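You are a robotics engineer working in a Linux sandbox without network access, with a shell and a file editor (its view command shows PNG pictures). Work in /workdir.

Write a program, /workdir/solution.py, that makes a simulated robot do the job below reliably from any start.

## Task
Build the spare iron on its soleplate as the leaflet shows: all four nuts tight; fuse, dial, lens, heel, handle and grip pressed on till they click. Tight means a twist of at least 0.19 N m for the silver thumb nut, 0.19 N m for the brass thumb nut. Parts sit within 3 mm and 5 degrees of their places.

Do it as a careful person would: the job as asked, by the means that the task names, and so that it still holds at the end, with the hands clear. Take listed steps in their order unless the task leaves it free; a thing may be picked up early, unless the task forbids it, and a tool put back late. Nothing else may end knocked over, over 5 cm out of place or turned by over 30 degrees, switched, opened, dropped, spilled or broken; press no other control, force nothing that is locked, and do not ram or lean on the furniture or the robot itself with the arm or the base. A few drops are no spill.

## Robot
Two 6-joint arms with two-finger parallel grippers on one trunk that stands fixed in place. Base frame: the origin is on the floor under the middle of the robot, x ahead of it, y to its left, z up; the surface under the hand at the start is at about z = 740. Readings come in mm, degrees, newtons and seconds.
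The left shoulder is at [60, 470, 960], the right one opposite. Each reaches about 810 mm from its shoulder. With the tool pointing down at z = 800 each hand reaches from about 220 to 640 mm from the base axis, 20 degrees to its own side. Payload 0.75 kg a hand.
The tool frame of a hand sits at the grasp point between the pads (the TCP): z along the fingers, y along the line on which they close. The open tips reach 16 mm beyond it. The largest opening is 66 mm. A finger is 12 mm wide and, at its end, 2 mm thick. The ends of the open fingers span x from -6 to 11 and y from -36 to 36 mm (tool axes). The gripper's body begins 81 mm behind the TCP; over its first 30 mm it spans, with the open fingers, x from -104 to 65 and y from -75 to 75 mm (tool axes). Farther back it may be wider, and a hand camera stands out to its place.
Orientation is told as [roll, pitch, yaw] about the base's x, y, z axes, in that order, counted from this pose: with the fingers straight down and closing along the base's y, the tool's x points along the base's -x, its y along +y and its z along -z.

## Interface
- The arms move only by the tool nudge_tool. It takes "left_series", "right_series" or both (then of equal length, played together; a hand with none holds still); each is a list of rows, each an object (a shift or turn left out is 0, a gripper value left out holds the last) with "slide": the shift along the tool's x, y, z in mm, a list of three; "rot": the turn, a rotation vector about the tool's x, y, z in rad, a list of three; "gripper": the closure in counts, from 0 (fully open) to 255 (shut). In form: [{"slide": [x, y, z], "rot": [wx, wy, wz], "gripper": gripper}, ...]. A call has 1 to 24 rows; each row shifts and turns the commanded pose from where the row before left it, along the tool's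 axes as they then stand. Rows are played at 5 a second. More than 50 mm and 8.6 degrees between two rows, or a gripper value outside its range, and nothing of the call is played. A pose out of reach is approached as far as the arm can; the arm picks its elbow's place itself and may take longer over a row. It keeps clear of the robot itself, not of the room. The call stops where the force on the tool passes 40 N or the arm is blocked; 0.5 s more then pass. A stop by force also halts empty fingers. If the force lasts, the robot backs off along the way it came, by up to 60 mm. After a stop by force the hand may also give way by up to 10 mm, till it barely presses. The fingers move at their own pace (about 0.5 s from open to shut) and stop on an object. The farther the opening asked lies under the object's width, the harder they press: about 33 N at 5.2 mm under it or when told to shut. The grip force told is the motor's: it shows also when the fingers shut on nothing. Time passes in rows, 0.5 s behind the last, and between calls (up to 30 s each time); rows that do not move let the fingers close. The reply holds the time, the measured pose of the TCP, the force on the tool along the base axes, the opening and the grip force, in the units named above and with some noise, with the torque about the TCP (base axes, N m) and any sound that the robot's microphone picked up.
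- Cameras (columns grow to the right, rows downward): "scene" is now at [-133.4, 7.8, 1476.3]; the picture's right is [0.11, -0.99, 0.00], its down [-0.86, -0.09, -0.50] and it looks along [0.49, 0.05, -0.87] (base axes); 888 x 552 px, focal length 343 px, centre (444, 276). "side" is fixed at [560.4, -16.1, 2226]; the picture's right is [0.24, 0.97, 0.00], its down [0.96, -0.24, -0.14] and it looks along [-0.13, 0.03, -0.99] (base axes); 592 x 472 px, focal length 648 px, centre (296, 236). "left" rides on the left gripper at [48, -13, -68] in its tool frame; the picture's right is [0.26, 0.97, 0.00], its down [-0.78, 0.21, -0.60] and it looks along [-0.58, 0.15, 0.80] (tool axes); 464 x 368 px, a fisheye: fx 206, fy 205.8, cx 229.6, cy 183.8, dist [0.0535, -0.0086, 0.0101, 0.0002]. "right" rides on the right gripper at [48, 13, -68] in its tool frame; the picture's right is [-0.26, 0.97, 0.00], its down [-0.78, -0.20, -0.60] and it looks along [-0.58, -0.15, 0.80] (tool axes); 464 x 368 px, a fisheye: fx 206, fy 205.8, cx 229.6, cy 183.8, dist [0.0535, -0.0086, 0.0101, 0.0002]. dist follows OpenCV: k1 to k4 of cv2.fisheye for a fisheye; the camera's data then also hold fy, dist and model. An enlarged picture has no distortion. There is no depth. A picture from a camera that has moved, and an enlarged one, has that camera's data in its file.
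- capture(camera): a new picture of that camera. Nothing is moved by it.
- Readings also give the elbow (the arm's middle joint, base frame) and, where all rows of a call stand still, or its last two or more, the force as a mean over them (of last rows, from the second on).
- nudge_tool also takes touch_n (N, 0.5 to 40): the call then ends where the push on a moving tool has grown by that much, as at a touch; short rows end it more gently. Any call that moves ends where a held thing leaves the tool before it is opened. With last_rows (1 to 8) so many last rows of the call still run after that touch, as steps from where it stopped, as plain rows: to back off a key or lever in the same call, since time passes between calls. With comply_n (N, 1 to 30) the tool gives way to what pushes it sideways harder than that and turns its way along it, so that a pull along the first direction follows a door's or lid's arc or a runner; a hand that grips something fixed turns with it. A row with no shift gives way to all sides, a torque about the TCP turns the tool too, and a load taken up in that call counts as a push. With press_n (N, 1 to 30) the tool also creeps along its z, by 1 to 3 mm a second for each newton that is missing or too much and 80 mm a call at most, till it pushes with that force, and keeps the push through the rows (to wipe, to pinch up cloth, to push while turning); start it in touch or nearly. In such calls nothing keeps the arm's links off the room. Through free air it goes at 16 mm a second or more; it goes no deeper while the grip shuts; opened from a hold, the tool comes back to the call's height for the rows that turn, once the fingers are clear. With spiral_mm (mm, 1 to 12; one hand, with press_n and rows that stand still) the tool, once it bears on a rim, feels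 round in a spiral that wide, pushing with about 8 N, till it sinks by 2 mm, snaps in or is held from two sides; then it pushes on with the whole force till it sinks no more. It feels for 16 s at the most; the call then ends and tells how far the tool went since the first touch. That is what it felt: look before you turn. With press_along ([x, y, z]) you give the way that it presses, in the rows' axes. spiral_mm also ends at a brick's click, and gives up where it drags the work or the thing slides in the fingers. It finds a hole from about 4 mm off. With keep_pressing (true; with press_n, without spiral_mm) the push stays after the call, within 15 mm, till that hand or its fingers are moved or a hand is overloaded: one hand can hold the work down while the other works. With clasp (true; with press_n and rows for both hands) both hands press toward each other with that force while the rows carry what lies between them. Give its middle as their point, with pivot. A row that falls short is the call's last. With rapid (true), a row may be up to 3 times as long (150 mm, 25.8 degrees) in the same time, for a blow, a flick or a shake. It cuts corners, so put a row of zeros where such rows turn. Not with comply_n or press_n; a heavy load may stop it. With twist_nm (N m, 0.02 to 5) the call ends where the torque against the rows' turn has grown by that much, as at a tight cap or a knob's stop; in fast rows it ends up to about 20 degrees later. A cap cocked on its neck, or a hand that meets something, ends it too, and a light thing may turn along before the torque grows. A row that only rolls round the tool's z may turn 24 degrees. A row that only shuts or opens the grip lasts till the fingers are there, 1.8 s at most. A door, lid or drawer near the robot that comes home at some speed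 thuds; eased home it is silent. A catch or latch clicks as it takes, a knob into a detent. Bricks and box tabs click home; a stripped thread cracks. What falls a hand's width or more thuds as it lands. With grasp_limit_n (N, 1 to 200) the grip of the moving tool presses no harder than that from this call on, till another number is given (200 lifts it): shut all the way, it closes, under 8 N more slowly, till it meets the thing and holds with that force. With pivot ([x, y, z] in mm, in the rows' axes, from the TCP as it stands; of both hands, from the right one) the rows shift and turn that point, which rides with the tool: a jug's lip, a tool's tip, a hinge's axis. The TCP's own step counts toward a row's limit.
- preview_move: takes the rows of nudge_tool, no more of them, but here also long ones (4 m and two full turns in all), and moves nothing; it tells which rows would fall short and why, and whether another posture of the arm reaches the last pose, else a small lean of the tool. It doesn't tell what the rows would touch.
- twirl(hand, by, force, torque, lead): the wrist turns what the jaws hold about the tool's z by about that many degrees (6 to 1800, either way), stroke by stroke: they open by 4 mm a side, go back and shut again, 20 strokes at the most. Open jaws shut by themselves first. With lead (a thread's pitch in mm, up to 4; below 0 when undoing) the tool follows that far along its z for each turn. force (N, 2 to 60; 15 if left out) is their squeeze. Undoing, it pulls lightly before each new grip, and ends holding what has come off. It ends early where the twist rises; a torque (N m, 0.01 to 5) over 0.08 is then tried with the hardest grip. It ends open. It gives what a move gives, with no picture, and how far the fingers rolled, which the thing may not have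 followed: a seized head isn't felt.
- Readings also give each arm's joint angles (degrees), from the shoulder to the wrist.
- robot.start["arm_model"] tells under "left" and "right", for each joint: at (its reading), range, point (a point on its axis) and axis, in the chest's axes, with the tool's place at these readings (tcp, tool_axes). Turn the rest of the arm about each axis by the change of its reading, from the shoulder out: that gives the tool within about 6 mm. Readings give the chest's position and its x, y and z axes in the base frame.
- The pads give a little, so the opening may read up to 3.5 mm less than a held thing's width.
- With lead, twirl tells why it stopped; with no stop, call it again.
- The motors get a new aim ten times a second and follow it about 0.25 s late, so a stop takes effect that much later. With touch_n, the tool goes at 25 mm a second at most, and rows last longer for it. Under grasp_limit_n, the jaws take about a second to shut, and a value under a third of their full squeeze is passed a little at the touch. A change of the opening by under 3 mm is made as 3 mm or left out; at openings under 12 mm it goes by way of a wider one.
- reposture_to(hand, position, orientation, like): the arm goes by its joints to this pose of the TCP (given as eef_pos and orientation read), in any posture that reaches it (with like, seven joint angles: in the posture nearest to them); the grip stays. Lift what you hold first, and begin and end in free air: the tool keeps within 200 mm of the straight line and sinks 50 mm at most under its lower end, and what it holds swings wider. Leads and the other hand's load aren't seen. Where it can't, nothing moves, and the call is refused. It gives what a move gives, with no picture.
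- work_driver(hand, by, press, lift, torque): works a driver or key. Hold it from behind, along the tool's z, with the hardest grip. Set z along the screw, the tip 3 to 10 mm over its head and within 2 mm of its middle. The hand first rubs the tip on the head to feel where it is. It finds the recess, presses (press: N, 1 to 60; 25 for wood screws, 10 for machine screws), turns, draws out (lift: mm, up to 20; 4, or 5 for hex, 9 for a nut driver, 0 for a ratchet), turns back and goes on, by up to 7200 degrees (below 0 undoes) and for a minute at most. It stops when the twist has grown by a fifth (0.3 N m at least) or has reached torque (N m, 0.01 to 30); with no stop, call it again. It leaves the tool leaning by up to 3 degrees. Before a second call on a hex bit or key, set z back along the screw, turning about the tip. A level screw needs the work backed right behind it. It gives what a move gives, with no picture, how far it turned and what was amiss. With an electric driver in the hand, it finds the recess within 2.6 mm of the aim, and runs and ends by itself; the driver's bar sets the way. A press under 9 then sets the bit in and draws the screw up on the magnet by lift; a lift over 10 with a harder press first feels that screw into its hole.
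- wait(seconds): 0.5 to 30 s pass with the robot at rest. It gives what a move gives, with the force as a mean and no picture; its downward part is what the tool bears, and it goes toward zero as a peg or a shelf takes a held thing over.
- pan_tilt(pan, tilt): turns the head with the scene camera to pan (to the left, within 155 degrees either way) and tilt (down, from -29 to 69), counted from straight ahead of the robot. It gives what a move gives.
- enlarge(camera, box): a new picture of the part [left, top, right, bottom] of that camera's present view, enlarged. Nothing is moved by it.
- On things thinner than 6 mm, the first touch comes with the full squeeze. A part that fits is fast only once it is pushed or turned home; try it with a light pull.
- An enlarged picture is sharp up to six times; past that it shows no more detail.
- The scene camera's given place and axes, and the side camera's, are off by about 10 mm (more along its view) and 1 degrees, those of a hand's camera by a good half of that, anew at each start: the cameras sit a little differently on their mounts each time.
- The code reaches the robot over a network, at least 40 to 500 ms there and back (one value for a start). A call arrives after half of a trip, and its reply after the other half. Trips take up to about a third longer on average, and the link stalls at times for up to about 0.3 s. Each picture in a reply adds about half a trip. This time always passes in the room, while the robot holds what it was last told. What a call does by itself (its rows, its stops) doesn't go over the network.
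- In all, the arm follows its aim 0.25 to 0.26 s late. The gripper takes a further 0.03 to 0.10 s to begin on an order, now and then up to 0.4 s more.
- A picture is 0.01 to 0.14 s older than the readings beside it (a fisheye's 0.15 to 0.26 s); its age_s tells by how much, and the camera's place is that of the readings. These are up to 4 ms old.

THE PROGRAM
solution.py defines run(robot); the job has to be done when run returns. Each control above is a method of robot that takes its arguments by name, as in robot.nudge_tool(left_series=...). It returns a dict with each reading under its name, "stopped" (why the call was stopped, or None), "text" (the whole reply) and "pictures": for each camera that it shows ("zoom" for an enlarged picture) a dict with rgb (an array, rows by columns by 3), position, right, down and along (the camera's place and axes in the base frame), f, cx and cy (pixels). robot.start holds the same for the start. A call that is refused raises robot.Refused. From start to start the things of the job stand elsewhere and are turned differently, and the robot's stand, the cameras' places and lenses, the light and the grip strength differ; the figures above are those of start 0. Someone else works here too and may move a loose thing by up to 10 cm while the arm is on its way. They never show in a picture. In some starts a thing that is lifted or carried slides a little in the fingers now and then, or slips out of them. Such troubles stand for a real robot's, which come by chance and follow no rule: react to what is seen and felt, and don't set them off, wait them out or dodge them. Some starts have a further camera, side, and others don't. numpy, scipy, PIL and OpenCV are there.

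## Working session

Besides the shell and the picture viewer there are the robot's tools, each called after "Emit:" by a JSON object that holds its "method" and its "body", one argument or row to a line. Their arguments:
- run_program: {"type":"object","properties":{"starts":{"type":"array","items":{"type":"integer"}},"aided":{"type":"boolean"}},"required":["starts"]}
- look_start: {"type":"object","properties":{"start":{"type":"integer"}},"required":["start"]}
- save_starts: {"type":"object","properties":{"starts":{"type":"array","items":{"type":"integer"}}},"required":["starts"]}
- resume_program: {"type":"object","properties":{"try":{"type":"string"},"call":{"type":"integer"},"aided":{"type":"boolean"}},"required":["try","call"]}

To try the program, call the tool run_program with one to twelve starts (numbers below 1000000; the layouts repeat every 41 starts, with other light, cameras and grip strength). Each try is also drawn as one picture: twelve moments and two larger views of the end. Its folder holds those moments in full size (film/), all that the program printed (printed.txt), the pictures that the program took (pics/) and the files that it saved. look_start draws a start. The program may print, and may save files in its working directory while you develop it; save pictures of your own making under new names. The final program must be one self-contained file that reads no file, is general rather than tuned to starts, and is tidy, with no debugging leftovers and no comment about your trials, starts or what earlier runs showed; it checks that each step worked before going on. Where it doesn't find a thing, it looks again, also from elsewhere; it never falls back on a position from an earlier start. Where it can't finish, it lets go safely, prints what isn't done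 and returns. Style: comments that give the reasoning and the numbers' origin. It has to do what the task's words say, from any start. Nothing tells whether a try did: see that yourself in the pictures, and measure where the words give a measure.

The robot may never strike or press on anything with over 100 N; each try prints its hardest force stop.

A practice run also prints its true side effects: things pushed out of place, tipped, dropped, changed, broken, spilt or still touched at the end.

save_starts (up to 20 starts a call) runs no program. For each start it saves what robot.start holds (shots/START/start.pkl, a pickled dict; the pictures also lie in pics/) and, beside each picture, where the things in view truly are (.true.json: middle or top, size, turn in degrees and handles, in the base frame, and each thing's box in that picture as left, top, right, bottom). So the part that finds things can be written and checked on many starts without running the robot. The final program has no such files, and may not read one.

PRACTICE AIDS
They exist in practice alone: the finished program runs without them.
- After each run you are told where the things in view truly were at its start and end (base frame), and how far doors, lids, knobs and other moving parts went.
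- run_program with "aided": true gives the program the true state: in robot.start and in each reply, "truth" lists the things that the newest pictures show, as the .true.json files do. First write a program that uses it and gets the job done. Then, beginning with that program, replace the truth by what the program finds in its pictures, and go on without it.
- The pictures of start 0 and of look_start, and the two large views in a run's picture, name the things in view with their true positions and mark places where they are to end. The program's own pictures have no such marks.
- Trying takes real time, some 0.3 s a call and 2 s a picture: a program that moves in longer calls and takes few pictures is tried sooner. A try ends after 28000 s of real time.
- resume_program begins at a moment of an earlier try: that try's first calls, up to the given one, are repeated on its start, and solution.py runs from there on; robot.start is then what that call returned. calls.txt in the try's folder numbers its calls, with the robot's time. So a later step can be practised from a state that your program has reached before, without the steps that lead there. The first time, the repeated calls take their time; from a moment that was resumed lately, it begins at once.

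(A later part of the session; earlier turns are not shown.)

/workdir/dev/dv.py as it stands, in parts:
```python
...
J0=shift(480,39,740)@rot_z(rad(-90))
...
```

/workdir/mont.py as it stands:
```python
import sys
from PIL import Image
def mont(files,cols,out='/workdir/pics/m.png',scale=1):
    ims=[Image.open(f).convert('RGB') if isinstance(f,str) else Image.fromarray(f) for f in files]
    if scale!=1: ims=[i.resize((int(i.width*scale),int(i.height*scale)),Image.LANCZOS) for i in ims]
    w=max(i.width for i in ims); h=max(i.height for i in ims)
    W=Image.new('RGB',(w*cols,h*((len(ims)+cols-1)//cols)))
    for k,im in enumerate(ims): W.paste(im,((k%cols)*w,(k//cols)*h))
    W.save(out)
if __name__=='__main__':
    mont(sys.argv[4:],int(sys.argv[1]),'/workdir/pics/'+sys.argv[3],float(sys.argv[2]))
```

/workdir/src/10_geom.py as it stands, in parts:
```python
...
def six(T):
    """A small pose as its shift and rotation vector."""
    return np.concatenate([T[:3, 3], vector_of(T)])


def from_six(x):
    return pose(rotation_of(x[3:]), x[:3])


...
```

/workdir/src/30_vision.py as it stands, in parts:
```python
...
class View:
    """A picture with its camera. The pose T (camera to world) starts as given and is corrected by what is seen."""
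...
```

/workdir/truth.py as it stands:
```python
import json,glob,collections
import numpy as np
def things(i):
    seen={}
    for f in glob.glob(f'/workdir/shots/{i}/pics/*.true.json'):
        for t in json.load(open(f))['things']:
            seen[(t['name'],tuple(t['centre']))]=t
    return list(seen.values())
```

```bash
cd /workdir && cat >> dev/dv.py <<'EOF'
def loadlog(run):
    L=pickle.load(open('/workdir/runs/%s/log.pkl'%run,'rb')); out=[]
    for e in L:
        if 'png' in e:
            rgb=cv2.imdecode(e['png'],cv2.IMREAD_UNCHANGED); T=e['T']
            pic=dict(rgb=rgb,right=T[:3,0],down=T[:3,1],along=T[:3,2],position=T[:3,3],f=e['f'][0],fy=e['f'][1],cx=e['centre'][0]+.5,cy=e['centre'][1]+.5)
            if e['dist'] is not None: pic.update(dist=e['dist'],model='fisheye')
            v=View(pic,e['gains']); v.q=e['q']; e['v']=v
        out.append(e)
    return out
EOF
cd dev && export OMP_NUM_THREADS=1 OPENBLAS_NUM_THREADS=1 && python3 - <<'EOF'
from dv import *
from truth import things
L=loadlog('010_start0')
P=[e for e in L if e['tag']=='part']
names=[]
for e in P:
    if e['name'] not in names: names.append(e['name'])
print(names,len(P))
small=[e['v'].rgb for n in names if any(k in n for k in('spacer','silver','block','thermo','fuse')) for e in P if e['name']==n]
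mont(small,4,'/workdir/pics/n4.png',0.8)
for i in range(40):
    print(i,[(t['name'].split()[-1],t['tilt']) for t in things(i) if t['tilt']>45], end='; ')
EOF
```

```text
['white spacer', 'grip', 'brown heating element', 'silver thumb nut', 'pegs', 'white insulating plate', 'white terminal block', 'black pressure plate', 'blue thermostat', 'handle', 'orange lamp lens', 'cream hood', 'heat dial', 'teal skirt', 'heel'] 60
0 []; 1 [('spacer', 90)]; 2 []; 3 []; 4 []; 5 [('spacer', 90)]; 6 [('spacer', 90)]; 7 []; 8 []; 9 [('fuse', 90)]; 10 []; 11 [('spacer', 90)]; 12 []; 13 []; 14 [('spacer', 90)]; 15 [('spacer', 90)]; 16 []; 17 []; 18 []; 19 []; 20 [('spacer', 90), ('lens', 90)]; 21 []; 22 []; 23 [('spacer', 90)]; 24 [('spacer', 90), ('lens', 90)]; 25 [('lens', 90)]; 26 []; 27 [('spacer', 90)]; 28 []; 29 []; 30 [('spacer', 90), ('block', 90)]; 31 [('spacer', 90), ('lens', 90)]; 32 []; 33 [('spacer', 90), ('fuse', 90), ('lens', 180)]; 34 [('spacer', 90)]; 35 []; 36 []; 37 [('spacer', 90), ('block', 90), ('lens', 130)]; 38 [('lens', 94)]; 39 [('lens', 180)]; 
```

View /workdir/pics/n4.png

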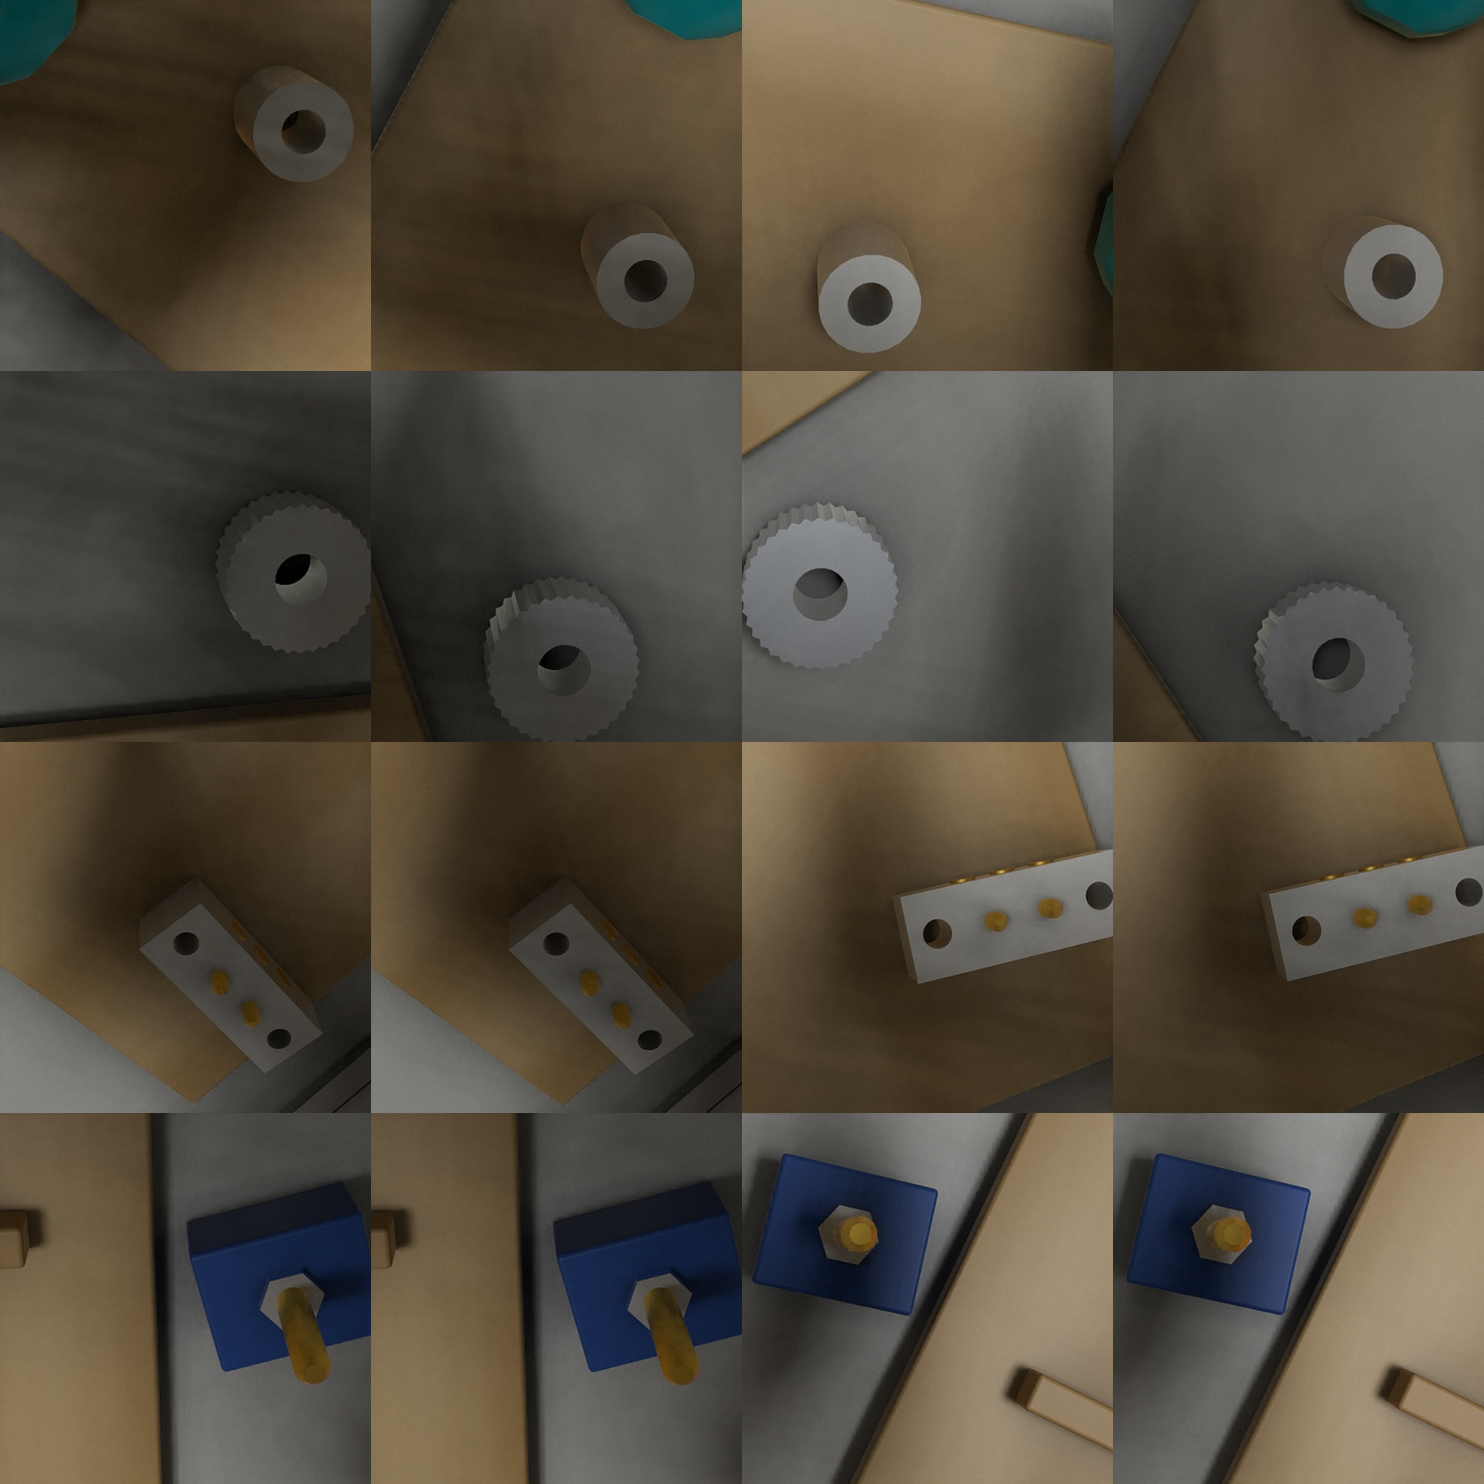

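```bash
cd /workdir/dev && export OMP_NUM_THREADS=1 OPENBLAS_NUM_THREADS=1 && python3 - <<'EOF'
from dv import *
L=loadlog('010_start0')
P=[e for e in L if e['tag']=='wide']
small=[e['v'].rgb for n in ('grip','handle','heel','cream hood') for e in P if e['name']==n]
mont(small,4,'/workdir/pics/n5.png',0.9)
for e in L:
    if e['tag']=='state': print(six(from_six(e['state'][15:21])@e['base']@J0), np.degrees(e['extra']))
EOF
```

```text
[-4.79 -3.22 -0.12 -0.   -0.    0.  ] [[ 0.15  0.17  0.58 -0.13 -0.01  0.64]
 [ 0.02  0.43  0.12 -0.08 -0.12  0.14]]
[ 5.11 -5.8  -1.1   0.    0.   -0.  ] [[ 1.4   1.93 -0.43 -0.28 -2.36  0.42]
 [ 0.6   3.13 -0.19  0.03 -1.08  0.94]]
```

View /workdir/pics/n5.png

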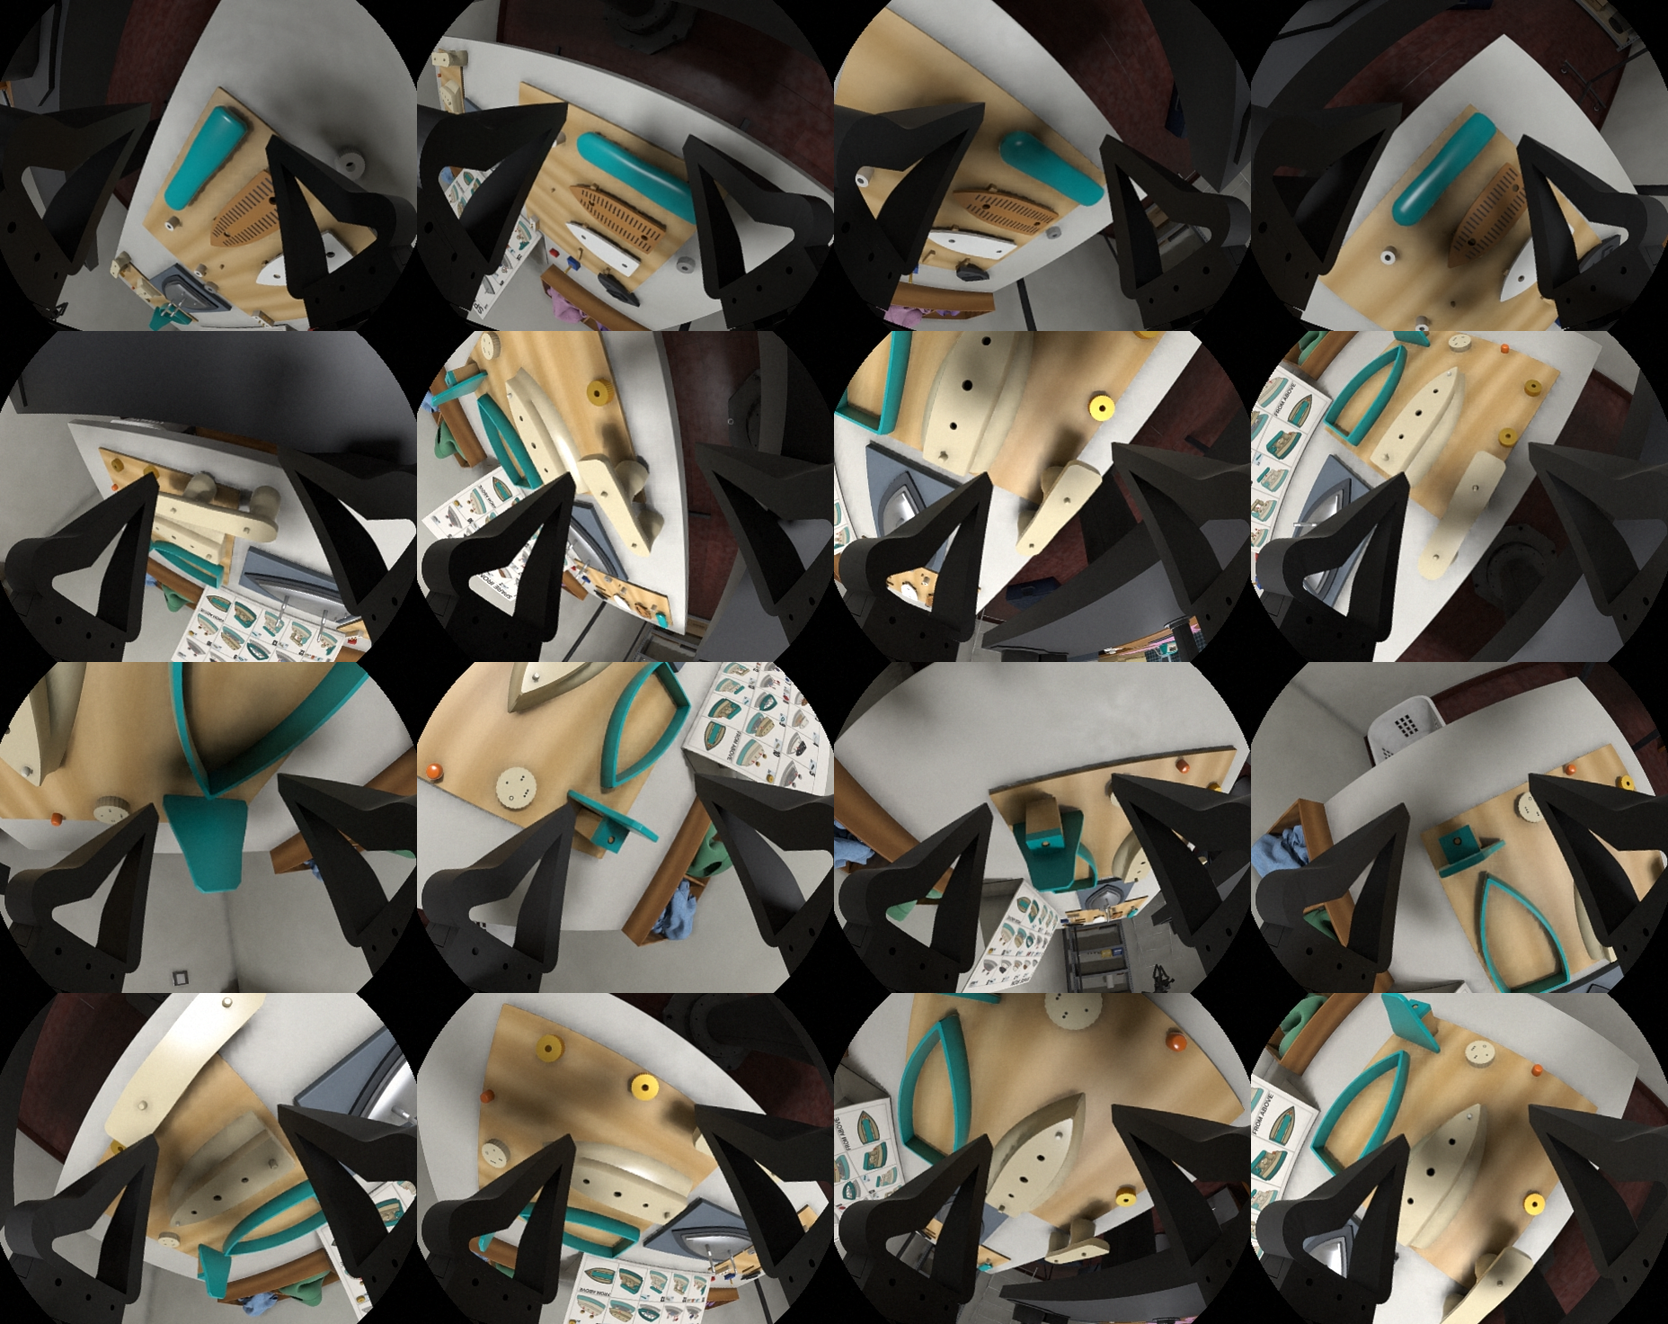

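```bash
cd /workdir/runs/010_start0 && ls | head; head -12 calls.txt | cut -c1-220; grep -v -E "capture|enlarge|wait" calls.txt | cut -c1-100 | sed -n 60,75p; grep -i -E "short|reach|limit|clear" calls.txt | cut -c1-300 | head
```

```text
calls.txt
film
film.png
log.pkl
pics
printed.txt
solution.py
1 2.1 s reposture_to
2 4.2 s reposture_to
3 5.3 s pan_tilt
4 5.4 s capture
5 5.8 s capture
6 5.9 s enlarge
7 6.0 s enlarge
8 6.1 s enlarge
9 6.2 s enlarge
10 6.3 s enlarge
11 6.4 s enlarge
12 6.5 s enlarge
234 243.9 s nudge_tool
238 248.7 s nudge_tool
242 253.7 s nudge_tool
246 257.1 s nudge_tool
250 263.7 s nudge_tool
251 266.6 s nudge_tool
255 272.2 s nudge_tool
259 276.6 s nudge_tool
263 281.2 s nudge_tool
267 286.2 s nudge_tool
271 290.6 s nudge_tool
275 295.4 s nudge_tool
279 299.6 s nudge_tool
283 304.0 s nudge_tool
287 310.0 s nudge_tool
291 312.0 s nudge_tool
```

```bash
cd /workdir/dev && export OMP_NUM_THREADS=1 OPENBLAS_NUM_THREADS=1 && python3 - <<'EOF'
from dv import *
L=pickle.load(open('/workdir/runs/010_start0/log.pkl','rb'))
for e in L:
    if e['tag']=='wide' and e['side']=='right': print(e['name'][:12],np.degrees(e['q']).round(0), end=' | ')
EOF
```

```text
handle [ 77.  37.  82. -17.  89.  65.] | handle [ 73.   4. 138. -51.  40.  20.] | handle [ 43.  15. 109.  -3.  56. -92.] | handle [ 72.  24.  99. -40.  83. -51.] | orange lamp  [  4.  19. 117.  28.  62.  46.] | orange lamp  [ 23.  21. 115. -15.  73. -17.] | orange lamp  [ 27.  10. 134. -47.  43. -60.] | orange lamp  [ 25.  31. 104. -16.  87. -15.] | cream hood [50. 25. 97. -3. 60. 79.] | cream hood [ 40.   8. 122.  -4.  51.  -5.] | cream hood [  19.   15.  118.    9.   35. -125.] | cream hood [ 53.  20. 108. -48.  69. -62.] | heat dial [ 22.  13. 135. -93.  22. -62.] | heat dial [ 18.  23. 111. -14.  60.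 -37.] | heat dial [ 18.  21. 111. -16.  60. -36.] | heat dial [ 22.  14. 134. -93.  22. -62.] | teal skirt [ 43.  52.  54. -11.  88.  59.] | teal skirt [ 34.  22. 105. -22.  48. -16.] | teal skirt [ 35.  43.  67. -32.  85. -65.] | teal skirt [ 41.  49.  58. -41.  95. -62.] | heel [ 34.  44.  72. -33.  69. 105.] | heel [  1.  16. 114.  54.  42. -10.] | heel [  -5.   34.   80.   13.   68. -102.] | heel [ 24.  49.  50. -36. 107. -56.] | 
```

Emit:
{"method": "run_program", "body": {
  "starts": [0,33,37,9,39,30,7,8,10,11,20,24],
  "aided": true
}}

```text
start 0: the program ran to its end; ended at 472 s after 370 calls; force stops 0; side effects: none; picture: runs/011_start0/film.png
truly, at the start (base frame, mm): brown heating element middle [402.0, 399.0, 758.0], turned -90.0 degrees; white insulating plate middle [490.0, 399.0, 758.0], turned -90.0 degrees; black pressure plate middle [616.0, 468.0, 758.0], turned -137.0 degrees; white spacer middle [342.0, 298.0, 756.0], turned -132.0 degrees; white spacer middle [432.0, 243.0, 756.0], turned 146.0 degrees; blue thermostat middle [650.0, 353.0, 760.0], turned 104.0 degrees; white terminal block middle [598.0, 235.0, 758.0], turned -96.0 degrees; teal skirt middle [560.0, -228.0, 760.0], turned -90.0 degrees; cream hood middle [424.0, -225.0, 767.0], turned -90.0 degrees; silver thumb nut middle [426.0, 520.0, 745.0], turned -102.0 degrees; silver thumb nut middle [478.0, 209.0, 753.0], turned 37.0 degrees; red fuse middle [687.0, 290.0, 747.0], turned 23.0 degrees; brass thumb nut middle [317.0, -348.0, 753.0], turned 31.0 degrees; brass thumb nut middle [308.0, -255.0, 753.0], turned -27.0 degrees; heat dial middle [470.0, -380.0, 754.0], turned -90.0 degrees; orange lamp lens middle [394.0, -403.0, 754.0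], turned -134.0 degrees
truly, at the end (base frame, mm): brown heating element middle [402.0, 399.0, 758.0], turned -90.0 degrees; white insulating plate middle [490.0, 399.0, 758.0], turned -90.0 degrees; black pressure plate middle [616.0, 468.0, 758.0], turned -137.0 degrees; white spacer middle [342.0, 298.0, 756.0], turned -132.0 degrees; white spacer middle [432.0, 243.0, 756.0], turned 146.0 degrees; blue thermostat middle [650.0, 353.0, 760.0], turned 104.0 degrees; white terminal block middle [598.0, 235.0, 758.0], turned -96.0 degrees; teal skirt middle [560.0, -228.0, 760.0], turned -90.0 degrees; cream hood middle [424.0, -225.0, 767.0], turned -90.0 degrees; silver thumb nut middle [426.0, 520.0, 745.0], turned -102.0 degrees; silver thumb nut middle [478.0, 209.0, 753.0], turned 37.0 degrees; red fuse middle [687.0, 290.0, 747.0], turned 23.0 degrees; brass thumb nut middle [317.0, -348.0, 753.0], turned 31.0 degrees; brass thumb nut middle [308.0, -255.0, 753.0], turned -27.0 degrees; heat dial middle [470.0, -380.0, 754.0], turned -90.0 degrees; orange lamp lens middle [394.0, -403.0, 754.0], turned -134.0 degrees
left mount True
right mount True
real 535 cpu 9 sim 472

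start 33: the program ran to its end; ended at 149 s after 94 calls; force stops 0; side effects: none; picture: runs/011_start33/film.png
truly, at the start (base frame, mm): brown heating element middle [452.0, 349.0, 758.0], turned -90.0 degrees; white insulating plate middle [540.0, 349.0, 758.0], turned -90.0 degrees; black pressure plate middle [579.0, 448.0, 755.0], turned -57.0 degrees; white spacer middle [493.0, 459.0, 747.0], turned 170.0 degrees; white spacer middle [367.0, 203.0, 756.0], turned -95.0 degrees; blue thermostat middle [706.0, 276.0, 760.0], turned 170.0 degrees; white terminal block middle [622.0, 180.0, 758.0], turned -90.0 degrees; teal skirt middle [610.0, -278.0, 760.0], turned -90.0 degrees; cream hood middle [474.0, -275.0, 767.0], turned -90.0 degrees; silver thumb nut middle [322.0, 243.0, 745.0], turned -142.0 degrees; silver thumb nut middle [537.0, 181.0, 753.0], turned 169.0 degrees; red fuse middle [691.0, 418.0, 747.0], turned -177.0 degrees; brass thumb nut middle [375.0, -380.0, 753.0], turned -90.0 degrees; brass thumb nut middle [375.0, -437.0, 753.0], turned -90.0 degrees; heat dial middle [520.0, -430.0, 754.0], turned -90.0 degrees; orange lamp lens middle [465.0, -490.0, 746.0], turned 44.0 degrees
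truly, at the end (base frame, mm): brown heating element middle [452.0, 349.0, 758.0], turned -90.0 degrees; white insulating plate middle [540.0, 349.0, 758.0], turned -90.0 degrees; black pressure plate middle [579.0, 448.0, 755.0], turned -57.0 degrees; white spacer middle [493.0, 459.0, 747.0], turned 170.0 degrees; white spacer middle [367.0, 203.0, 756.0], turned -95.0 degrees; blue thermostat middle [706.0, 276.0, 760.0], turned 170.0 degrees; white terminal block middle [622.0, 180.0, 758.0], turned -90.0 degrees; teal skirt middle [610.0, -278.0, 760.0], turned -90.0 degrees; cream hood middle [474.0, -275.0, 767.0], turned -90.0 degrees; silver thumb nut middle [322.0, 243.0, 745.0], turned -142.0 degrees; silver thumb nut middle [537.0, 181.0, 753.0], turned 169.0 degrees; red fuse middle [691.0, 418.0, 747.0], turned -177.0 degrees; brass thumb nut middle [375.0, -380.0, 753.0], turned -90.0 degrees; brass thumb nut middle [375.0, -437.0, 753.0], turned -90.0 degrees; heat dial middle [520.0, -430.0, 754.0], turned -90.0 degrees; orange lamp lens middle [465.0, -490.0, 746.0], turned 44.0 degrees
left mount True
right mount True
real 195 cpu 4 sim 149

start 37: the program ran to its end; ended at 130 s after 77 calls; force stops 0; side effects: none; picture: runs/011_start37/film.png
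truly, at the start (base frame, mm): brown heating element middle [452.0, 348.0, 758.0], turned -90.0 degrees; white insulating plate middle [539.0, 348.0, 758.0], turned -90.0 degrees; black pressure plate middle [634.0, 386.0, 763.0], turned -167.0 degrees; white spacer middle [489.0, 460.0, 747.0], turned -179.0 degrees; white spacer middle [536.0, 146.0, 756.0], turned 45.0 degrees; blue thermostat middle [602.0, 226.0, 768.0], turned -150.0 degrees; white terminal block middle [635.0, 125.0, 749.0], turned 94.0 degrees; teal skirt middle [610.0, -278.0, 760.0], turned -90.0 degrees; cream hood middle [474.0, -275.0, 767.0], turned -90.0 degrees; silver thumb nut middle [508.0, 248.0, 753.0], turned -118.0 degrees; silver thumb nut middle [397.0, 201.0, 753.0], turned -179.0 degrees; red fuse middle [744.0, 298.0, 747.0], turned 127.0 degrees; brass thumb nut middle [375.0, -380.0, 753.0], turned -90.0 degrees; brass thumb nut middle [351.0, -337.0, 753.0], turned -105.0 degrees; heat dial middle [518.0, -452.0, 754.0], turned -114.0 degrees; orange lamp lens middle [597.0, -490.0, 747.0], turned -159.0 degrees
truly, at the end (base frame, mm): brown heating element middle [452.0, 348.0, 758.0], turned -90.0 degrees; white insulating plate middle [539.0, 348.0, 758.0], turned -90.0 degrees; black pressure plate middle [634.0, 386.0, 763.0], turned -167.0 degrees; white spacer middle [489.0, 460.0, 747.0], turned -179.0 degrees; white spacer middle [536.0, 146.0, 756.0], turned 45.0 degrees; blue thermostat middle [602.0, 226.0, 768.0], turned -150.0 degrees; white terminal block middle [635.0, 125.0, 749.0], turned 94.0 degrees; teal skirt middle [610.0, -278.0, 760.0], turned -90.0 degrees; cream hood middle [474.0, -275.0, 767.0], turned -90.0 degrees; silver thumb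 nut middle [508.0, 248.0, 753.0], turned -118.0 degrees; silver thumb nut middle [397.0, 201.0, 753.0], turned -179.0 degrees; red fuse middle [744.0, 298.0, 747.0], turned 127.0 degrees; brass thumb nut middle [375.0, -380.0, 753.0], turned -90.0 degrees; brass thumb nut middle [351.0, -337.0, 753.0], turned -105.0 degrees; heat dial middle [518.0, -452.0, 754.0], turned -114.0 degrees; orange lamp lens middle [597.0, -490.0, 747.0], turned -159.0 degrees
left mount True
right mount True
real 165 cpu 4 sim 130

start 9: the program ran to its end; ended at 129 s after 78 calls; force stops 0; side effects: none; picture: runs/011_start9/film.png
truly, at the start (base frame, mm): brown heating element middle [452.0, 349.0, 758.0], turned -90.0 degrees; white insulating plate middle [540.0, 349.0, 758.0], turned -90.0 degrees; black pressure plate middle [646.0, 462.0, 753.0], turned 60.0 degrees; white spacer middle [504.0, 245.0, 756.0], turned -33.0 degrees; white spacer middle [540.0, 162.0, 756.0], turned -122.0 degrees; blue thermostat middle [689.0, 252.0, 765.0], turned 67.0 degrees; white terminal block middle [611.0, 192.0, 758.0], turned -67.0 degrees; teal skirt middle [610.0, -278.0, 760.0], turned -90.0 degrees; cream hood middle [474.0, -275.0, 767.0], turned -90.0 degrees; silver thumb nut middle [322.0, 361.0, 745.0], turned 81.0 degrees; silver thumb nut middle [383.0, 205.0, 753.0], turned 167.0 degrees; red fuse middle [695.0, 311.0, 747.0], turned -159.0 degrees; brass thumb nut middle [358.0, -361.0, 753.0], turned -99.0 degrees; brass thumb nut middle [375.0, -437.0, 753.0], turned -90.0 degrees; heat dial middle [479.0, -471.0, 752.0], turned 162.0 degrees; orange lamp lens middle [478.0, -408.0, 754.0], turned 119.0 degrees
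truly, at the end (base frame, mm): brown heating element middle [452.0, 349.0, 758.0], turned -90.0 degrees; white insulating plate middle [540.0, 349.0, 758.0], turned -90.0 degrees; black pressure plate middle [646.0, 462.0, 753.0], turned 60.0 degrees; white spacer middle [504.0, 245.0, 756.0], turned -33.0 degrees; white spacer middle [540.0, 162.0, 756.0], turned -122.0 degrees; blue thermostat middle [689.0, 252.0, 765.0], turned 67.0 degrees; white terminal block middle [611.0, 192.0, 758.0], turned -67.0 degrees; teal skirt middle [610.0, -278.0, 760.0], turned -90.0 degrees; cream hood middle [474.0, -275.0, 767.0], turned -90.0 degrees; silver thumb nut middle [322.0, 361.0, 745.0], turned 81.0 degrees; silver thumb nut middle [383.0, 205.0, 753.0], turned 167.0 degrees; red fuse middle [695.0, 311.0, 747.0], turned -159.0 degrees; brass thumb nut middle [358.0, -361.0, 753.0], turned -99.0 degrees; brass thumb nut middle [375.0, -437.0, 753.0], turned -90.0 degrees; heat dial middle [479.0, -471.0, 752.0], turned 162.0 degrees; orange lamp lens middle [478.0, -408.0, 754.0], turned 119.0 degrees
left mount True
right mount True
real 167 cpu 4 sim 128

start 39: the program ran to its end; ended at 91 s after 61 calls; force stops 0; side effects: none; picture: runs/011_start39/film.png
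truly, at the start (base frame, mm): brown heating element middle [452.0, 349.0, 758.0], turned -90.0 degrees; white insulating plate middle [540.0, 349.0, 758.0], turned -90.0 degrees; black pressure plate middle [604.0, 458.0, 754.0], turned 109.0 degrees; white spacer middle [355.0, 469.0, 748.0], turned -3.0 degrees; white spacer middle [380.0, 164.0, 756.0], turned 51.0 degrees; blue thermostat middle [548.0, 232.0, 768.0], turned 36.0 degrees; white terminal block middle [648.0, 170.0, 758.0], turned -112.0 degrees; teal skirt middle [610.0, -278.0, 760.0], turned -90.0 degrees; cream hood middle [474.0, -275.0, 767.0], turned -90.0 degrees; silver thumb nut middle [347.0, 246.0, 753.0], turned -101.0 degrees; silver thumb nut middle [521.0, 179.0, 753.0], turned -146.0 degrees; red fuse middle [708.0, 273.0, 747.0], turned 58.0 degrees; brass thumb nut middle [348.0, -396.0, 753.0], turned -102.0 degrees; brass thumb nut middle [375.0, -437.0, 753.0], turned -90.0 degrees; heat dial middle [520.0, -430.0, 754.0], turned -90.0 degrees; orange lamp lens middle [418.0, -482.0, 746.0], turned 32.0 degrees
truly, at the end (base frame, mm): brown heating element middle [452.0, 349.0, 758.0], turned -90.0 degrees; white insulating plate middle [540.0, 349.0, 758.0], turned -90.0 degrees; black pressure plate middle [604.0, 458.0, 754.0], turned 109.0 degrees; white spacer middle [355.0, 469.0, 748.0], turned -3.0 degrees; white spacer middle [380.0, 164.0, 756.0], turned 51.0 degrees; blue thermostat middle [548.0, 232.0, 768.0], turned 36.0 degrees; white terminal block middle [648.0, 170.0, 758.0], turned -112.0 degrees; teal skirt middle [610.0, -278.0, 760.0], turned -90.0 degrees; cream hood middle [474.0, -275.0, 767.0], turned -90.0 degrees; silver thumb nut middle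 [347.0, 246.0, 753.0], turned -101.0 degrees; silver thumb nut middle [521.0, 179.0, 753.0], turned -146.0 degrees; red fuse middle [708.0, 273.0, 747.0], turned 58.0 degrees; brass thumb nut middle [348.0, -396.0, 753.0], turned -102.0 degrees; brass thumb nut middle [375.0, -437.0, 753.0], turned -90.0 degrees; heat dial middle [520.0, -430.0, 754.0], turned -90.0 degrees; orange lamp lens middle [418.0, -482.0, 746.0], turned 32.0 degrees
left mount True
right mount True
real 120 cpu 4 sim 91

start 30: the program ran to its end; ended at 125 s after 80 calls; force stops 0; side effects: none; picture: runs/011_start30/film.png
truly, at the start (base frame, mm): brown heating element middle [395.0, 451.0, 758.0], turned -89.0 degrees; white insulating plate middle [483.0, 453.0, 758.0], turned -89.0 degrees; black pressure plate middle [548.0, 510.0, 760.0], turned 121.0 degrees; white spacer middle [440.0, 343.0, 756.0], turned -89.0 degrees; white spacer middle [341.0, 232.0, 747.0], turned 4.0 degrees; blue thermostat middle [491.0, 320.0, 768.0], turned -84.0 degrees; white terminal block middle [600.0, 235.0, 749.0], turned -81.0 degrees; teal skirt middle [562.0, -173.0, 760.0], turned -91.0 degrees; cream hood middle [426.0, -169.0, 767.0], turned -91.0 degrees; silver thumb nut middle [348.0, 334.0, 753.0], turned -45.0 degrees; silver thumb nut middle [286.0, 255.0, 751.0], turned 37.0 degrees; red fuse middle [634.0, 347.0, 751.0], turned -126.0 degrees; brass thumb nut middle [304.0, -269.0, 753.0], turned 106.0 degrees; brass thumb nut middle [286.0, -353.0, 750.0], turned -19.0 degrees; heat dial middle [470.0, -324.0, 754.0], turned -91.0 degrees; orange lamp lens middle [428.0, -345.0, 754.0], turned -136.0 degrees
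truly, at the end (base frame, mm): brown heating element middle [395.0, 451.0, 758.0], turned -89.0 degrees; white insulating plate middle [483.0, 453.0, 758.0], turned -89.0 degrees; black pressure plate middle [548.0, 510.0, 760.0], turned 121.0 degrees; white spacer middle [440.0, 343.0, 756.0], turned -89.0 degrees; white spacer middle [341.0, 232.0, 747.0], turned 4.0 degrees; blue thermostat middle [491.0, 320.0, 768.0], turned -84.0 degrees; white terminal block middle [592.0, 206.0, 749.0], turned 87.0 degrees; teal skirt middle [562.0, -173.0, 760.0], turned -91.0 degrees; cream hood middle [426.0, -169.0, 767.0], turned -91.0 degrees; silver thumb nut middle [348.0, 334.0, 753.0], turned -45.0 degrees; silver thumb nut middle [286.0, 255.0, 751.0], turned 37.0 degrees; red fuse middle [634.0, 347.0, 751.0], turned -126.0 degrees; brass thumb nut middle [304.0, -269.0, 753.0], turned 106.0 degrees; brass thumb nut middle [286.0, -353.0, 750.0], turned -19.0 degrees; heat dial middle [470.0, -324.0, 754.0], turned -91.0 degrees; orange lamp lens middle [428.0, -345.0, 754.0], turned -136.0 degrees
left mount True
right mount True
real 166 cpu 4 sim 125

start 7: the program ran to its end; ended at 84 s after 62 calls; force stops 0; side effects: none; picture: runs/011_start7/film.png
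truly, at the start (base frame, mm): brown heating element middle [389.0, 505.0, 758.0], turned -87.0 degrees; white insulating plate middle [477.0, 511.0, 758.0], turned -87.0 degrees; black pressure plate middle [532.0, 537.0, 761.0], turned 99.0 degrees; white spacer middle [329.0, 396.0, 756.0], turned 101.0 degrees; white spacer middle [311.0, 310.0, 756.0], turned -81.0 degrees; blue thermostat middle [633.0, 513.0, 760.0], turned -177.0 degrees; white terminal block middle [568.0, 347.0, 758.0], turned -87.0 degrees; teal skirt middle [557.0, -125.0, 760.0], turned -90.0 degrees; cream hood middle [421.0, -123.0, 767.0], turned -90.0 degrees; silver thumb nut middle [399.0, 398.0, 753.0], turned 76.0 degrees; silver thumb nut middle [382.0, 336.0, 753.0], turned -87.0 degrees; red fuse middle [560.0, 396.0, 755.0], turned -132.0 degrees; brass thumb nut middle [322.0, -227.0, 753.0], turned -90.0 degrees; brass thumb nut middle [308.0, -284.0, 753.0], turned -14.0 degrees; heat dial middle [464.0, -297.0, 754.0], turned -1.0 degrees; orange lamp lens middle [417.0, -303.0, 754.0], turned -72.0 degrees
truly, at the end (base frame, mm): brown heating element middle [389.0, 505.0, 758.0], turned -87.0 degrees; white insulating plate middle [477.0, 511.0, 758.0], turned -87.0 degrees; black pressure plate middle [532.0, 537.0, 761.0], turned 99.0 degrees; white spacer middle [329.0, 396.0, 756.0], turned 101.0 degrees; white spacer middle [311.0, 310.0, 756.0], turned -81.0 degrees; blue thermostat middle [633.0, 513.0, 760.0], turned -177.0 degrees; white terminal block middle [568.0, 347.0, 758.0], turned -87.0 degrees; teal skirt middle [557.0, -125.0, 760.0], turned -90.0 degrees; cream hood middle [421.0, -123.0, 767.0], turned -90.0 degrees; silver thumb nut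 middle [399.0, 398.0, 753.0], turned 76.0 degrees; silver thumb nut middle [382.0, 336.0, 753.0], turned -87.0 degrees; red fuse middle [560.0, 396.0, 755.0], turned -132.0 degrees; brass thumb nut middle [322.0, -227.0, 753.0], turned -90.0 degrees; brass thumb nut middle [308.0, -284.0, 753.0], turned -14.0 degrees; heat dial middle [464.0, -297.0, 754.0], turned -1.0 degrees; orange lamp lens middle [417.0, -303.0, 754.0], turned -72.0 degrees
left mount True
right mount True
real 119 cpu 4 sim 84

start 8: the program ran to its end; ended at 85 s after 61 calls; force stops 0; side effects: none; picture: runs/011_start8/film.png
truly, at the start (base frame, mm): brown heating element middle [402.0, 299.0, 758.0], turned -90.0 degrees; white insulating plate middle [490.0, 299.0, 758.0], turned -90.0 degrees; black pressure plate middle [661.0, 300.0, 747.0], turned 99.0 degrees; white spacer middle [478.0, 171.0, 756.0], turned 174.0 degrees; white spacer middle [401.0, 114.0, 756.0], turned -39.0 degrees; blue thermostat middle [566.0, 214.0, 768.0], turned 30.0 degrees; white terminal block middle [572.0, 130.0, 758.0], turned -90.0 degrees; teal skirt middle [560.0, -328.0, 760.0], turned -90.0 degrees; cream hood middle [424.0, -325.0, 767.0], turned -90.0 degrees; silver thumb nut middle [274.0, 287.0, 745.0], turned -8.0 degrees; silver thumb nut middle [330.0, 144.0, 753.0], turned -69.0 degrees; red fuse middle [581.0, 374.0, 755.0], turned 47.0 degrees; brass thumb nut middle [325.0, -430.0, 753.0], turned -90.0 degrees; brass thumb nut middle [325.0, -487.0, 753.0], turned -90.0 degrees; heat dial middle [470.0, -480.0, 754.0], turned -90.0 degrees; orange lamp lens middle [364.0, -468.0, 754.0], turned -180.0 degrees
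truly, at the end (base frame, mm): brown heating element middle [402.0, 299.0, 758.0], turned -90.0 degrees; white insulating plate middle [490.0, 299.0, 758.0], turned -90.0 degrees; black pressure plate middle [661.0, 300.0, 747.0], turned 99.0 degrees; white spacer middle [478.0, 171.0, 756.0], turned 174.0 degrees; white spacer middle [401.0, 114.0, 756.0], turned -39.0 degrees; blue thermostat middle [566.0, 214.0, 768.0], turned 30.0 degrees; white terminal block middle [572.0, 130.0, 758.0], turned -90.0 degrees; teal skirt middle [560.0, -328.0, 760.0], turned -90.0 degrees; cream hood middle [424.0, -325.0, 767.0], turned -90.0 degrees; silver thumb nut middle [274.0, 287.0, 745.0], turned -8.0 degrees; silver thumb nut middle [330.0, 144.0, 753.0], turned -69.0 degrees; red fuse middle [581.0, 374.0, 755.0], turned 47.0 degrees; brass thumb nut middle [325.0, -430.0, 753.0], turned -90.0 degrees; brass thumb nut middle [325.0, -487.0, 753.0], turned -90.0 degrees; heat dial middle [470.0, -480.0, 754.0], turned -90.0 degrees; orange lamp lens middle [364.0, -468.0, 754.0], turned -180.0 degrees
left mount True
right mount True
real 122 cpu 3 sim 85

start 10: the program ran to its end; ended at 93 s after 62 calls; force stops 0; side effects: none; picture: runs/011_start10/film.png
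truly, at the start (base frame, mm): brown heating element middle [452.0, 348.0, 758.0], turned -90.0 degrees; white insulating plate middle [540.0, 348.0, 758.0], turned -90.0 degrees; black pressure plate middle [598.0, 427.0, 757.0], turned -41.0 degrees; white spacer middle [377.0, 231.0, 756.0], turned -29.0 degrees; white spacer middle [486.0, 146.0, 756.0], turned 53.0 degrees; blue thermostat middle [674.0, 232.0, 768.0], turned -3.0 degrees; white terminal block middle [568.0, 168.0, 758.0], turned 133.0 degrees; teal skirt middle [610.0, -278.0, 760.0], turned -90.0 degrees; cream hood middle [474.0, -275.0, 767.0], turned -90.0 degrees; silver thumb nut middle [435.0, 240.0, 753.0], turned -90.0 degrees; silver thumb nut middle [337.0, 148.0, 750.0], turned -76.0 degrees; red fuse middle [557.0, 254.0, 755.0], turned -148.0 degrees; brass thumb nut middle [352.0, -381.0, 753.0], turned -148.0 degrees; brass thumb nut middle [375.0, -437.0, 753.0], turned -90.0 degrees; heat dial middle [527.0, -446.0, 754.0], turned -16.0 degrees; orange lamp lens middle [400.0, -295.0, 754.0], turned 132.0 degrees
truly, at the end (base frame, mm): brown heating element middle [452.0, 348.0, 758.0], turned -90.0 degrees; white insulating plate middle [540.0, 348.0, 758.0], turned -90.0 degrees; black pressure plate middle [598.0, 427.0, 757.0], turned -41.0 degrees; white spacer middle [377.0, 231.0, 756.0], turned -29.0 degrees; white spacer middle [486.0, 146.0, 756.0], turned 53.0 degrees; blue thermostat middle [674.0, 232.0, 768.0], turned -3.0 degrees; white terminal block middle [568.0, 168.0, 758.0], turned 133.0 degrees; teal skirt middle [610.0, -278.0, 760.0], turned -90.0 degrees; cream hood middle [474.0, -275.0, 767.0], turned -90.0 degrees; silver thumb nut middle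 [435.0, 240.0, 753.0], turned -90.0 degrees; silver thumb nut middle [337.0, 148.0, 750.0], turned -76.0 degrees; red fuse middle [557.0, 254.0, 755.0], turned -148.0 degrees; brass thumb nut middle [352.0, -381.0, 753.0], turned -148.0 degrees; brass thumb nut middle [375.0, -437.0, 753.0], turned -90.0 degrees; heat dial middle [527.0, -446.0, 754.0], turned -16.0 degrees; orange lamp lens middle [400.0, -295.0, 754.0], turned 132.0 degrees
left mount True
right mount True
real 129 cpu 3 sim 92

start 11: the program ran to its end; ended at 86 s after 63 calls; force stops 0; side effects: none; picture: runs/011_start11/film.png
truly, at the start (base frame, mm): brown heating element middle [452.0, 249.0, 758.0], turned -90.0 degrees; white insulating plate middle [540.0, 249.0, 758.0], turned -90.0 degrees; black pressure plate middle [697.0, 288.0, 757.0], turned 7.0 degrees; white spacer middle [366.0, 387.0, 748.0], turned 91.0 degrees; white spacer middle [494.0, 33.0, 747.0], turned 2.0 degrees; blue thermostat middle [703.0, 166.0, 760.0], turned -107.0 degrees; white terminal block middle [575.0, 65.0, 758.0], turned 131.0 degrees; teal skirt middle [606.0, -385.0, 760.0], turned -90.0 degrees; cream hood middle [470.0, -382.0, 767.0], turned -90.0 degrees; silver thumb nut middle [324.0, 186.0, 745.0], turned 77.0 degrees; silver thumb nut middle [367.0, 94.0, 753.0], turned -89.0 degrees; red fuse middle [595.0, 290.0, 755.0], turned 158.0 degrees; brass thumb nut middle [358.0, -446.0, 753.0], turned -10.0 degrees; brass thumb nut middle [371.0, -544.0, 753.0], turned -90.0 degrees; heat dial middle [486.0, -532.0, 754.0], turned 10.0 degrees; orange lamp lens middle [412.0, -518.0, 754.0], turned -75.0 degrees
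truly, at the end (base frame, mm): brown heating element middle [452.0, 249.0, 758.0], turned -90.0 degrees; white insulating plate middle [540.0, 249.0, 758.0], turned -90.0 degrees; black pressure plate middle [697.0, 288.0, 757.0], turned 7.0 degrees; white spacer middle [366.0, 387.0, 748.0], turned 91.0 degrees; white spacer middle [494.0, 33.0, 747.0], turned 2.0 degrees; blue thermostat middle [703.0, 166.0, 760.0], turned -107.0 degrees; white terminal block middle [575.0, 65.0, 758.0], turned 131.0 degrees; teal skirt middle [606.0, -385.0, 760.0], turned -90.0 degrees; cream hood middle [470.0, -382.0, 767.0], turned -90.0 degrees; silver thumb nut middle [324.0, 186.0, 745.0], turned 77.0 degrees; silver thumb nut middle [367.0, 94.0, 753.0], turned -89.0 degrees; red fuse middle [595.0, 290.0, 755.0], turned 158.0 degrees; brass thumb nut middle [358.0, -446.0, 753.0], turned -10.0 degrees; brass thumb nut middle [371.0, -544.0, 753.0], turned -90.0 degrees; heat dial middle [486.0, -532.0, 754.0], turned 10.0 degrees; orange lamp lens middle [412.0, -518.0, 754.0], turned -75.0 degrees
left mount True
right mount True
real 116 cpu 3 sim 86

start 20: the program ran to its end; ended at 114 s after 61 calls; force stops 0; side effects: none; picture: runs/011_start20/film.png
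truly, at the start (base frame, mm): brown heating element middle [452.0, 399.0, 758.0], turned -90.0 degrees; white insulating plate middle [540.0, 399.0, 758.0], turned -90.0 degrees; black pressure plate middle [700.0, 402.0, 751.0], turned -72.0 degrees; white spacer middle [497.0, 512.0, 747.0], turned 0.0 degrees; white spacer middle [346.0, 215.0, 756.0], turned -155.0 degrees; blue thermostat middle [548.0, 284.0, 768.0], turned 166.0 degrees; white terminal block middle [622.0, 230.0, 758.0], turned -90.0 degrees; teal skirt middle [610.0, -228.0, 760.0], turned -90.0 degrees; cream hood middle [474.0, -225.0, 767.0], turned -90.0 degrees; silver thumb nut middle [329.0, 417.0, 745.0], turned 3.0 degrees; silver thumb nut middle [420.0, 223.0, 753.0], turned 16.0 degrees; red fuse middle [605.0, 394.0, 755.0], turned 77.0 degrees; brass thumb nut middle [375.0, -330.0, 753.0], turned -90.0 degrees; brass thumb nut middle [361.0, -377.0, 753.0], turned -134.0 degrees; heat dial middle [520.0, -380.0, 754.0], turned -90.0 degrees; orange lamp lens middle [450.0, -446.0, 747.0], turned 176.0 degrees
truly, at the end (base frame, mm): brown heating element middle [452.0, 399.0, 758.0], turned -90.0 degrees; white insulating plate middle [540.0, 399.0, 758.0], turned -90.0 degrees; black pressure plate middle [700.0, 402.0, 751.0], turned -72.0 degrees; white spacer middle [497.0, 512.0, 747.0], turned 0.0 degrees; white spacer middle [346.0, 215.0, 756.0], turned -155.0 degrees; blue thermostat middle [548.0, 284.0, 768.0], turned 166.0 degrees; white terminal block middle [622.0, 230.0, 758.0], turned -90.0 degrees; teal skirt middle [610.0, -228.0, 760.0], turned -90.0 degrees; cream hood middle [474.0, -225.0, 767.0], turned -90.0 degrees; silver thumb nut middle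 [329.0, 417.0, 745.0], turned 3.0 degrees; silver thumb nut middle [420.0, 223.0, 753.0], turned 16.0 degrees; red fuse middle [605.0, 394.0, 755.0], turned 77.0 degrees; brass thumb nut middle [375.0, -330.0, 753.0], turned -90.0 degrees; brass thumb nut middle [361.0, -377.0, 753.0], turned -134.0 degrees; heat dial middle [520.0, -380.0, 754.0], turned -90.0 degrees; orange lamp lens middle [450.0, -446.0, 747.0], turned 176.0 degrees
left mount False
right mount True
real 138 cpu 3 sim 114

start 24: the program ran to its end; ended at 106 s after 61 calls; force stops 0; side effects: none; picture: runs/011_start24/film.png
truly, at the start (base frame, mm): brown heating element middle [452.0, 349.0, 758.0], turned -90.0 degrees; white insulating plate middle [540.0, 349.0, 758.0], turned -90.0 degrees; black pressure plate middle [603.0, 432.0, 755.0], turned -41.0 degrees; white spacer middle [330.0, 258.0, 747.0], turned 75.0 degrees; white spacer middle [454.0, 176.0, 756.0], turned 104.0 degrees; blue thermostat middle [624.0, 287.0, 768.0], turned -30.0 degrees; white terminal block middle [657.0, 169.0, 758.0], turned 23.0 degrees; teal skirt middle [610.0, -278.0, 760.0], turned -90.0 degrees; cream hood middle [474.0, -275.0, 767.0], turned -90.0 degrees; silver thumb nut middle [349.0, 206.0, 753.0], turned -123.0 degrees; silver thumb nut middle [341.0, 156.0, 752.0], turned -71.0 degrees; red fuse middle [544.0, 211.0, 755.0], turned -144.0 degrees; brass thumb nut middle [375.0, -380.0, 753.0], turned -90.0 degrees; brass thumb nut middle [337.0, -463.0, 750.0], turned 63.0 degrees; heat dial middle [498.0, -425.0, 754.0], turned -23.0 degrees; orange lamp lens middle [600.0, -498.0, 747.0], turned 174.0 degrees
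truly, at the end (base frame, mm): brown heating element middle [452.0, 349.0, 758.0], turned -90.0 degrees; white insulating plate middle [540.0, 349.0, 758.0], turned -90.0 degrees; black pressure plate middle [603.0, 432.0, 755.0], turned -41.0 degrees; white spacer middle [330.0, 258.0, 747.0], turned 75.0 degrees; white spacer middle [454.0, 176.0, 756.0], turned 104.0 degrees; blue thermostat middle [624.0, 287.0, 768.0], turned -30.0 degrees; white terminal block middle [657.0, 169.0, 758.0], turned 23.0 degrees; teal skirt middle [610.0, -278.0, 760.0], turned -90.0 degrees; cream hood middle [474.0, -275.0, 767.0], turned -90.0 degrees; silver thumb nut middle [349.0, 206.0, 753.0], turned -123.0 degrees; silver thumb nut middle [341.0, 156.0, 752.0], turned -71.0 degrees; red fuse middle [544.0, 211.0, 755.0], turned -144.0 degrees; brass thumb nut middle [375.0, -380.0, 753.0], turned -90.0 degrees; brass thumb nut middle [337.0, -463.0, 750.0], turned 63.0 degrees; heat dial middle [498.0, -425.0, 754.0], turned -23.0 degrees; orange lamp lens middle [600.0, -498.0, 747.0], turned 174.0 degrees
left mount False
l cal q [-58.  48.  56.  29.  66. -73.] sup 0.62 n468 sur 78 tip [0. 0. 0.] missed [ 0.12 -0.13  0.21  0.14 -0.06  0.49]
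l cal q [-27.  51.  49. -31.  75.  82.] sup 0.56 n468 sur 43 tip [0. 0. 0.] missed [-0.07  0.06 -0.12 -0.31  0.07 -0.19]
l cal q [-57.  47.  64.  45.  57.  96.] sup 0.38 n373 sur 52 tip [0. 0. 0.] missed [ 0.18 -0.04 -0.41 -0.15  0.38  0.22]
right mount True
real 142 cpu 5 sim 106
```

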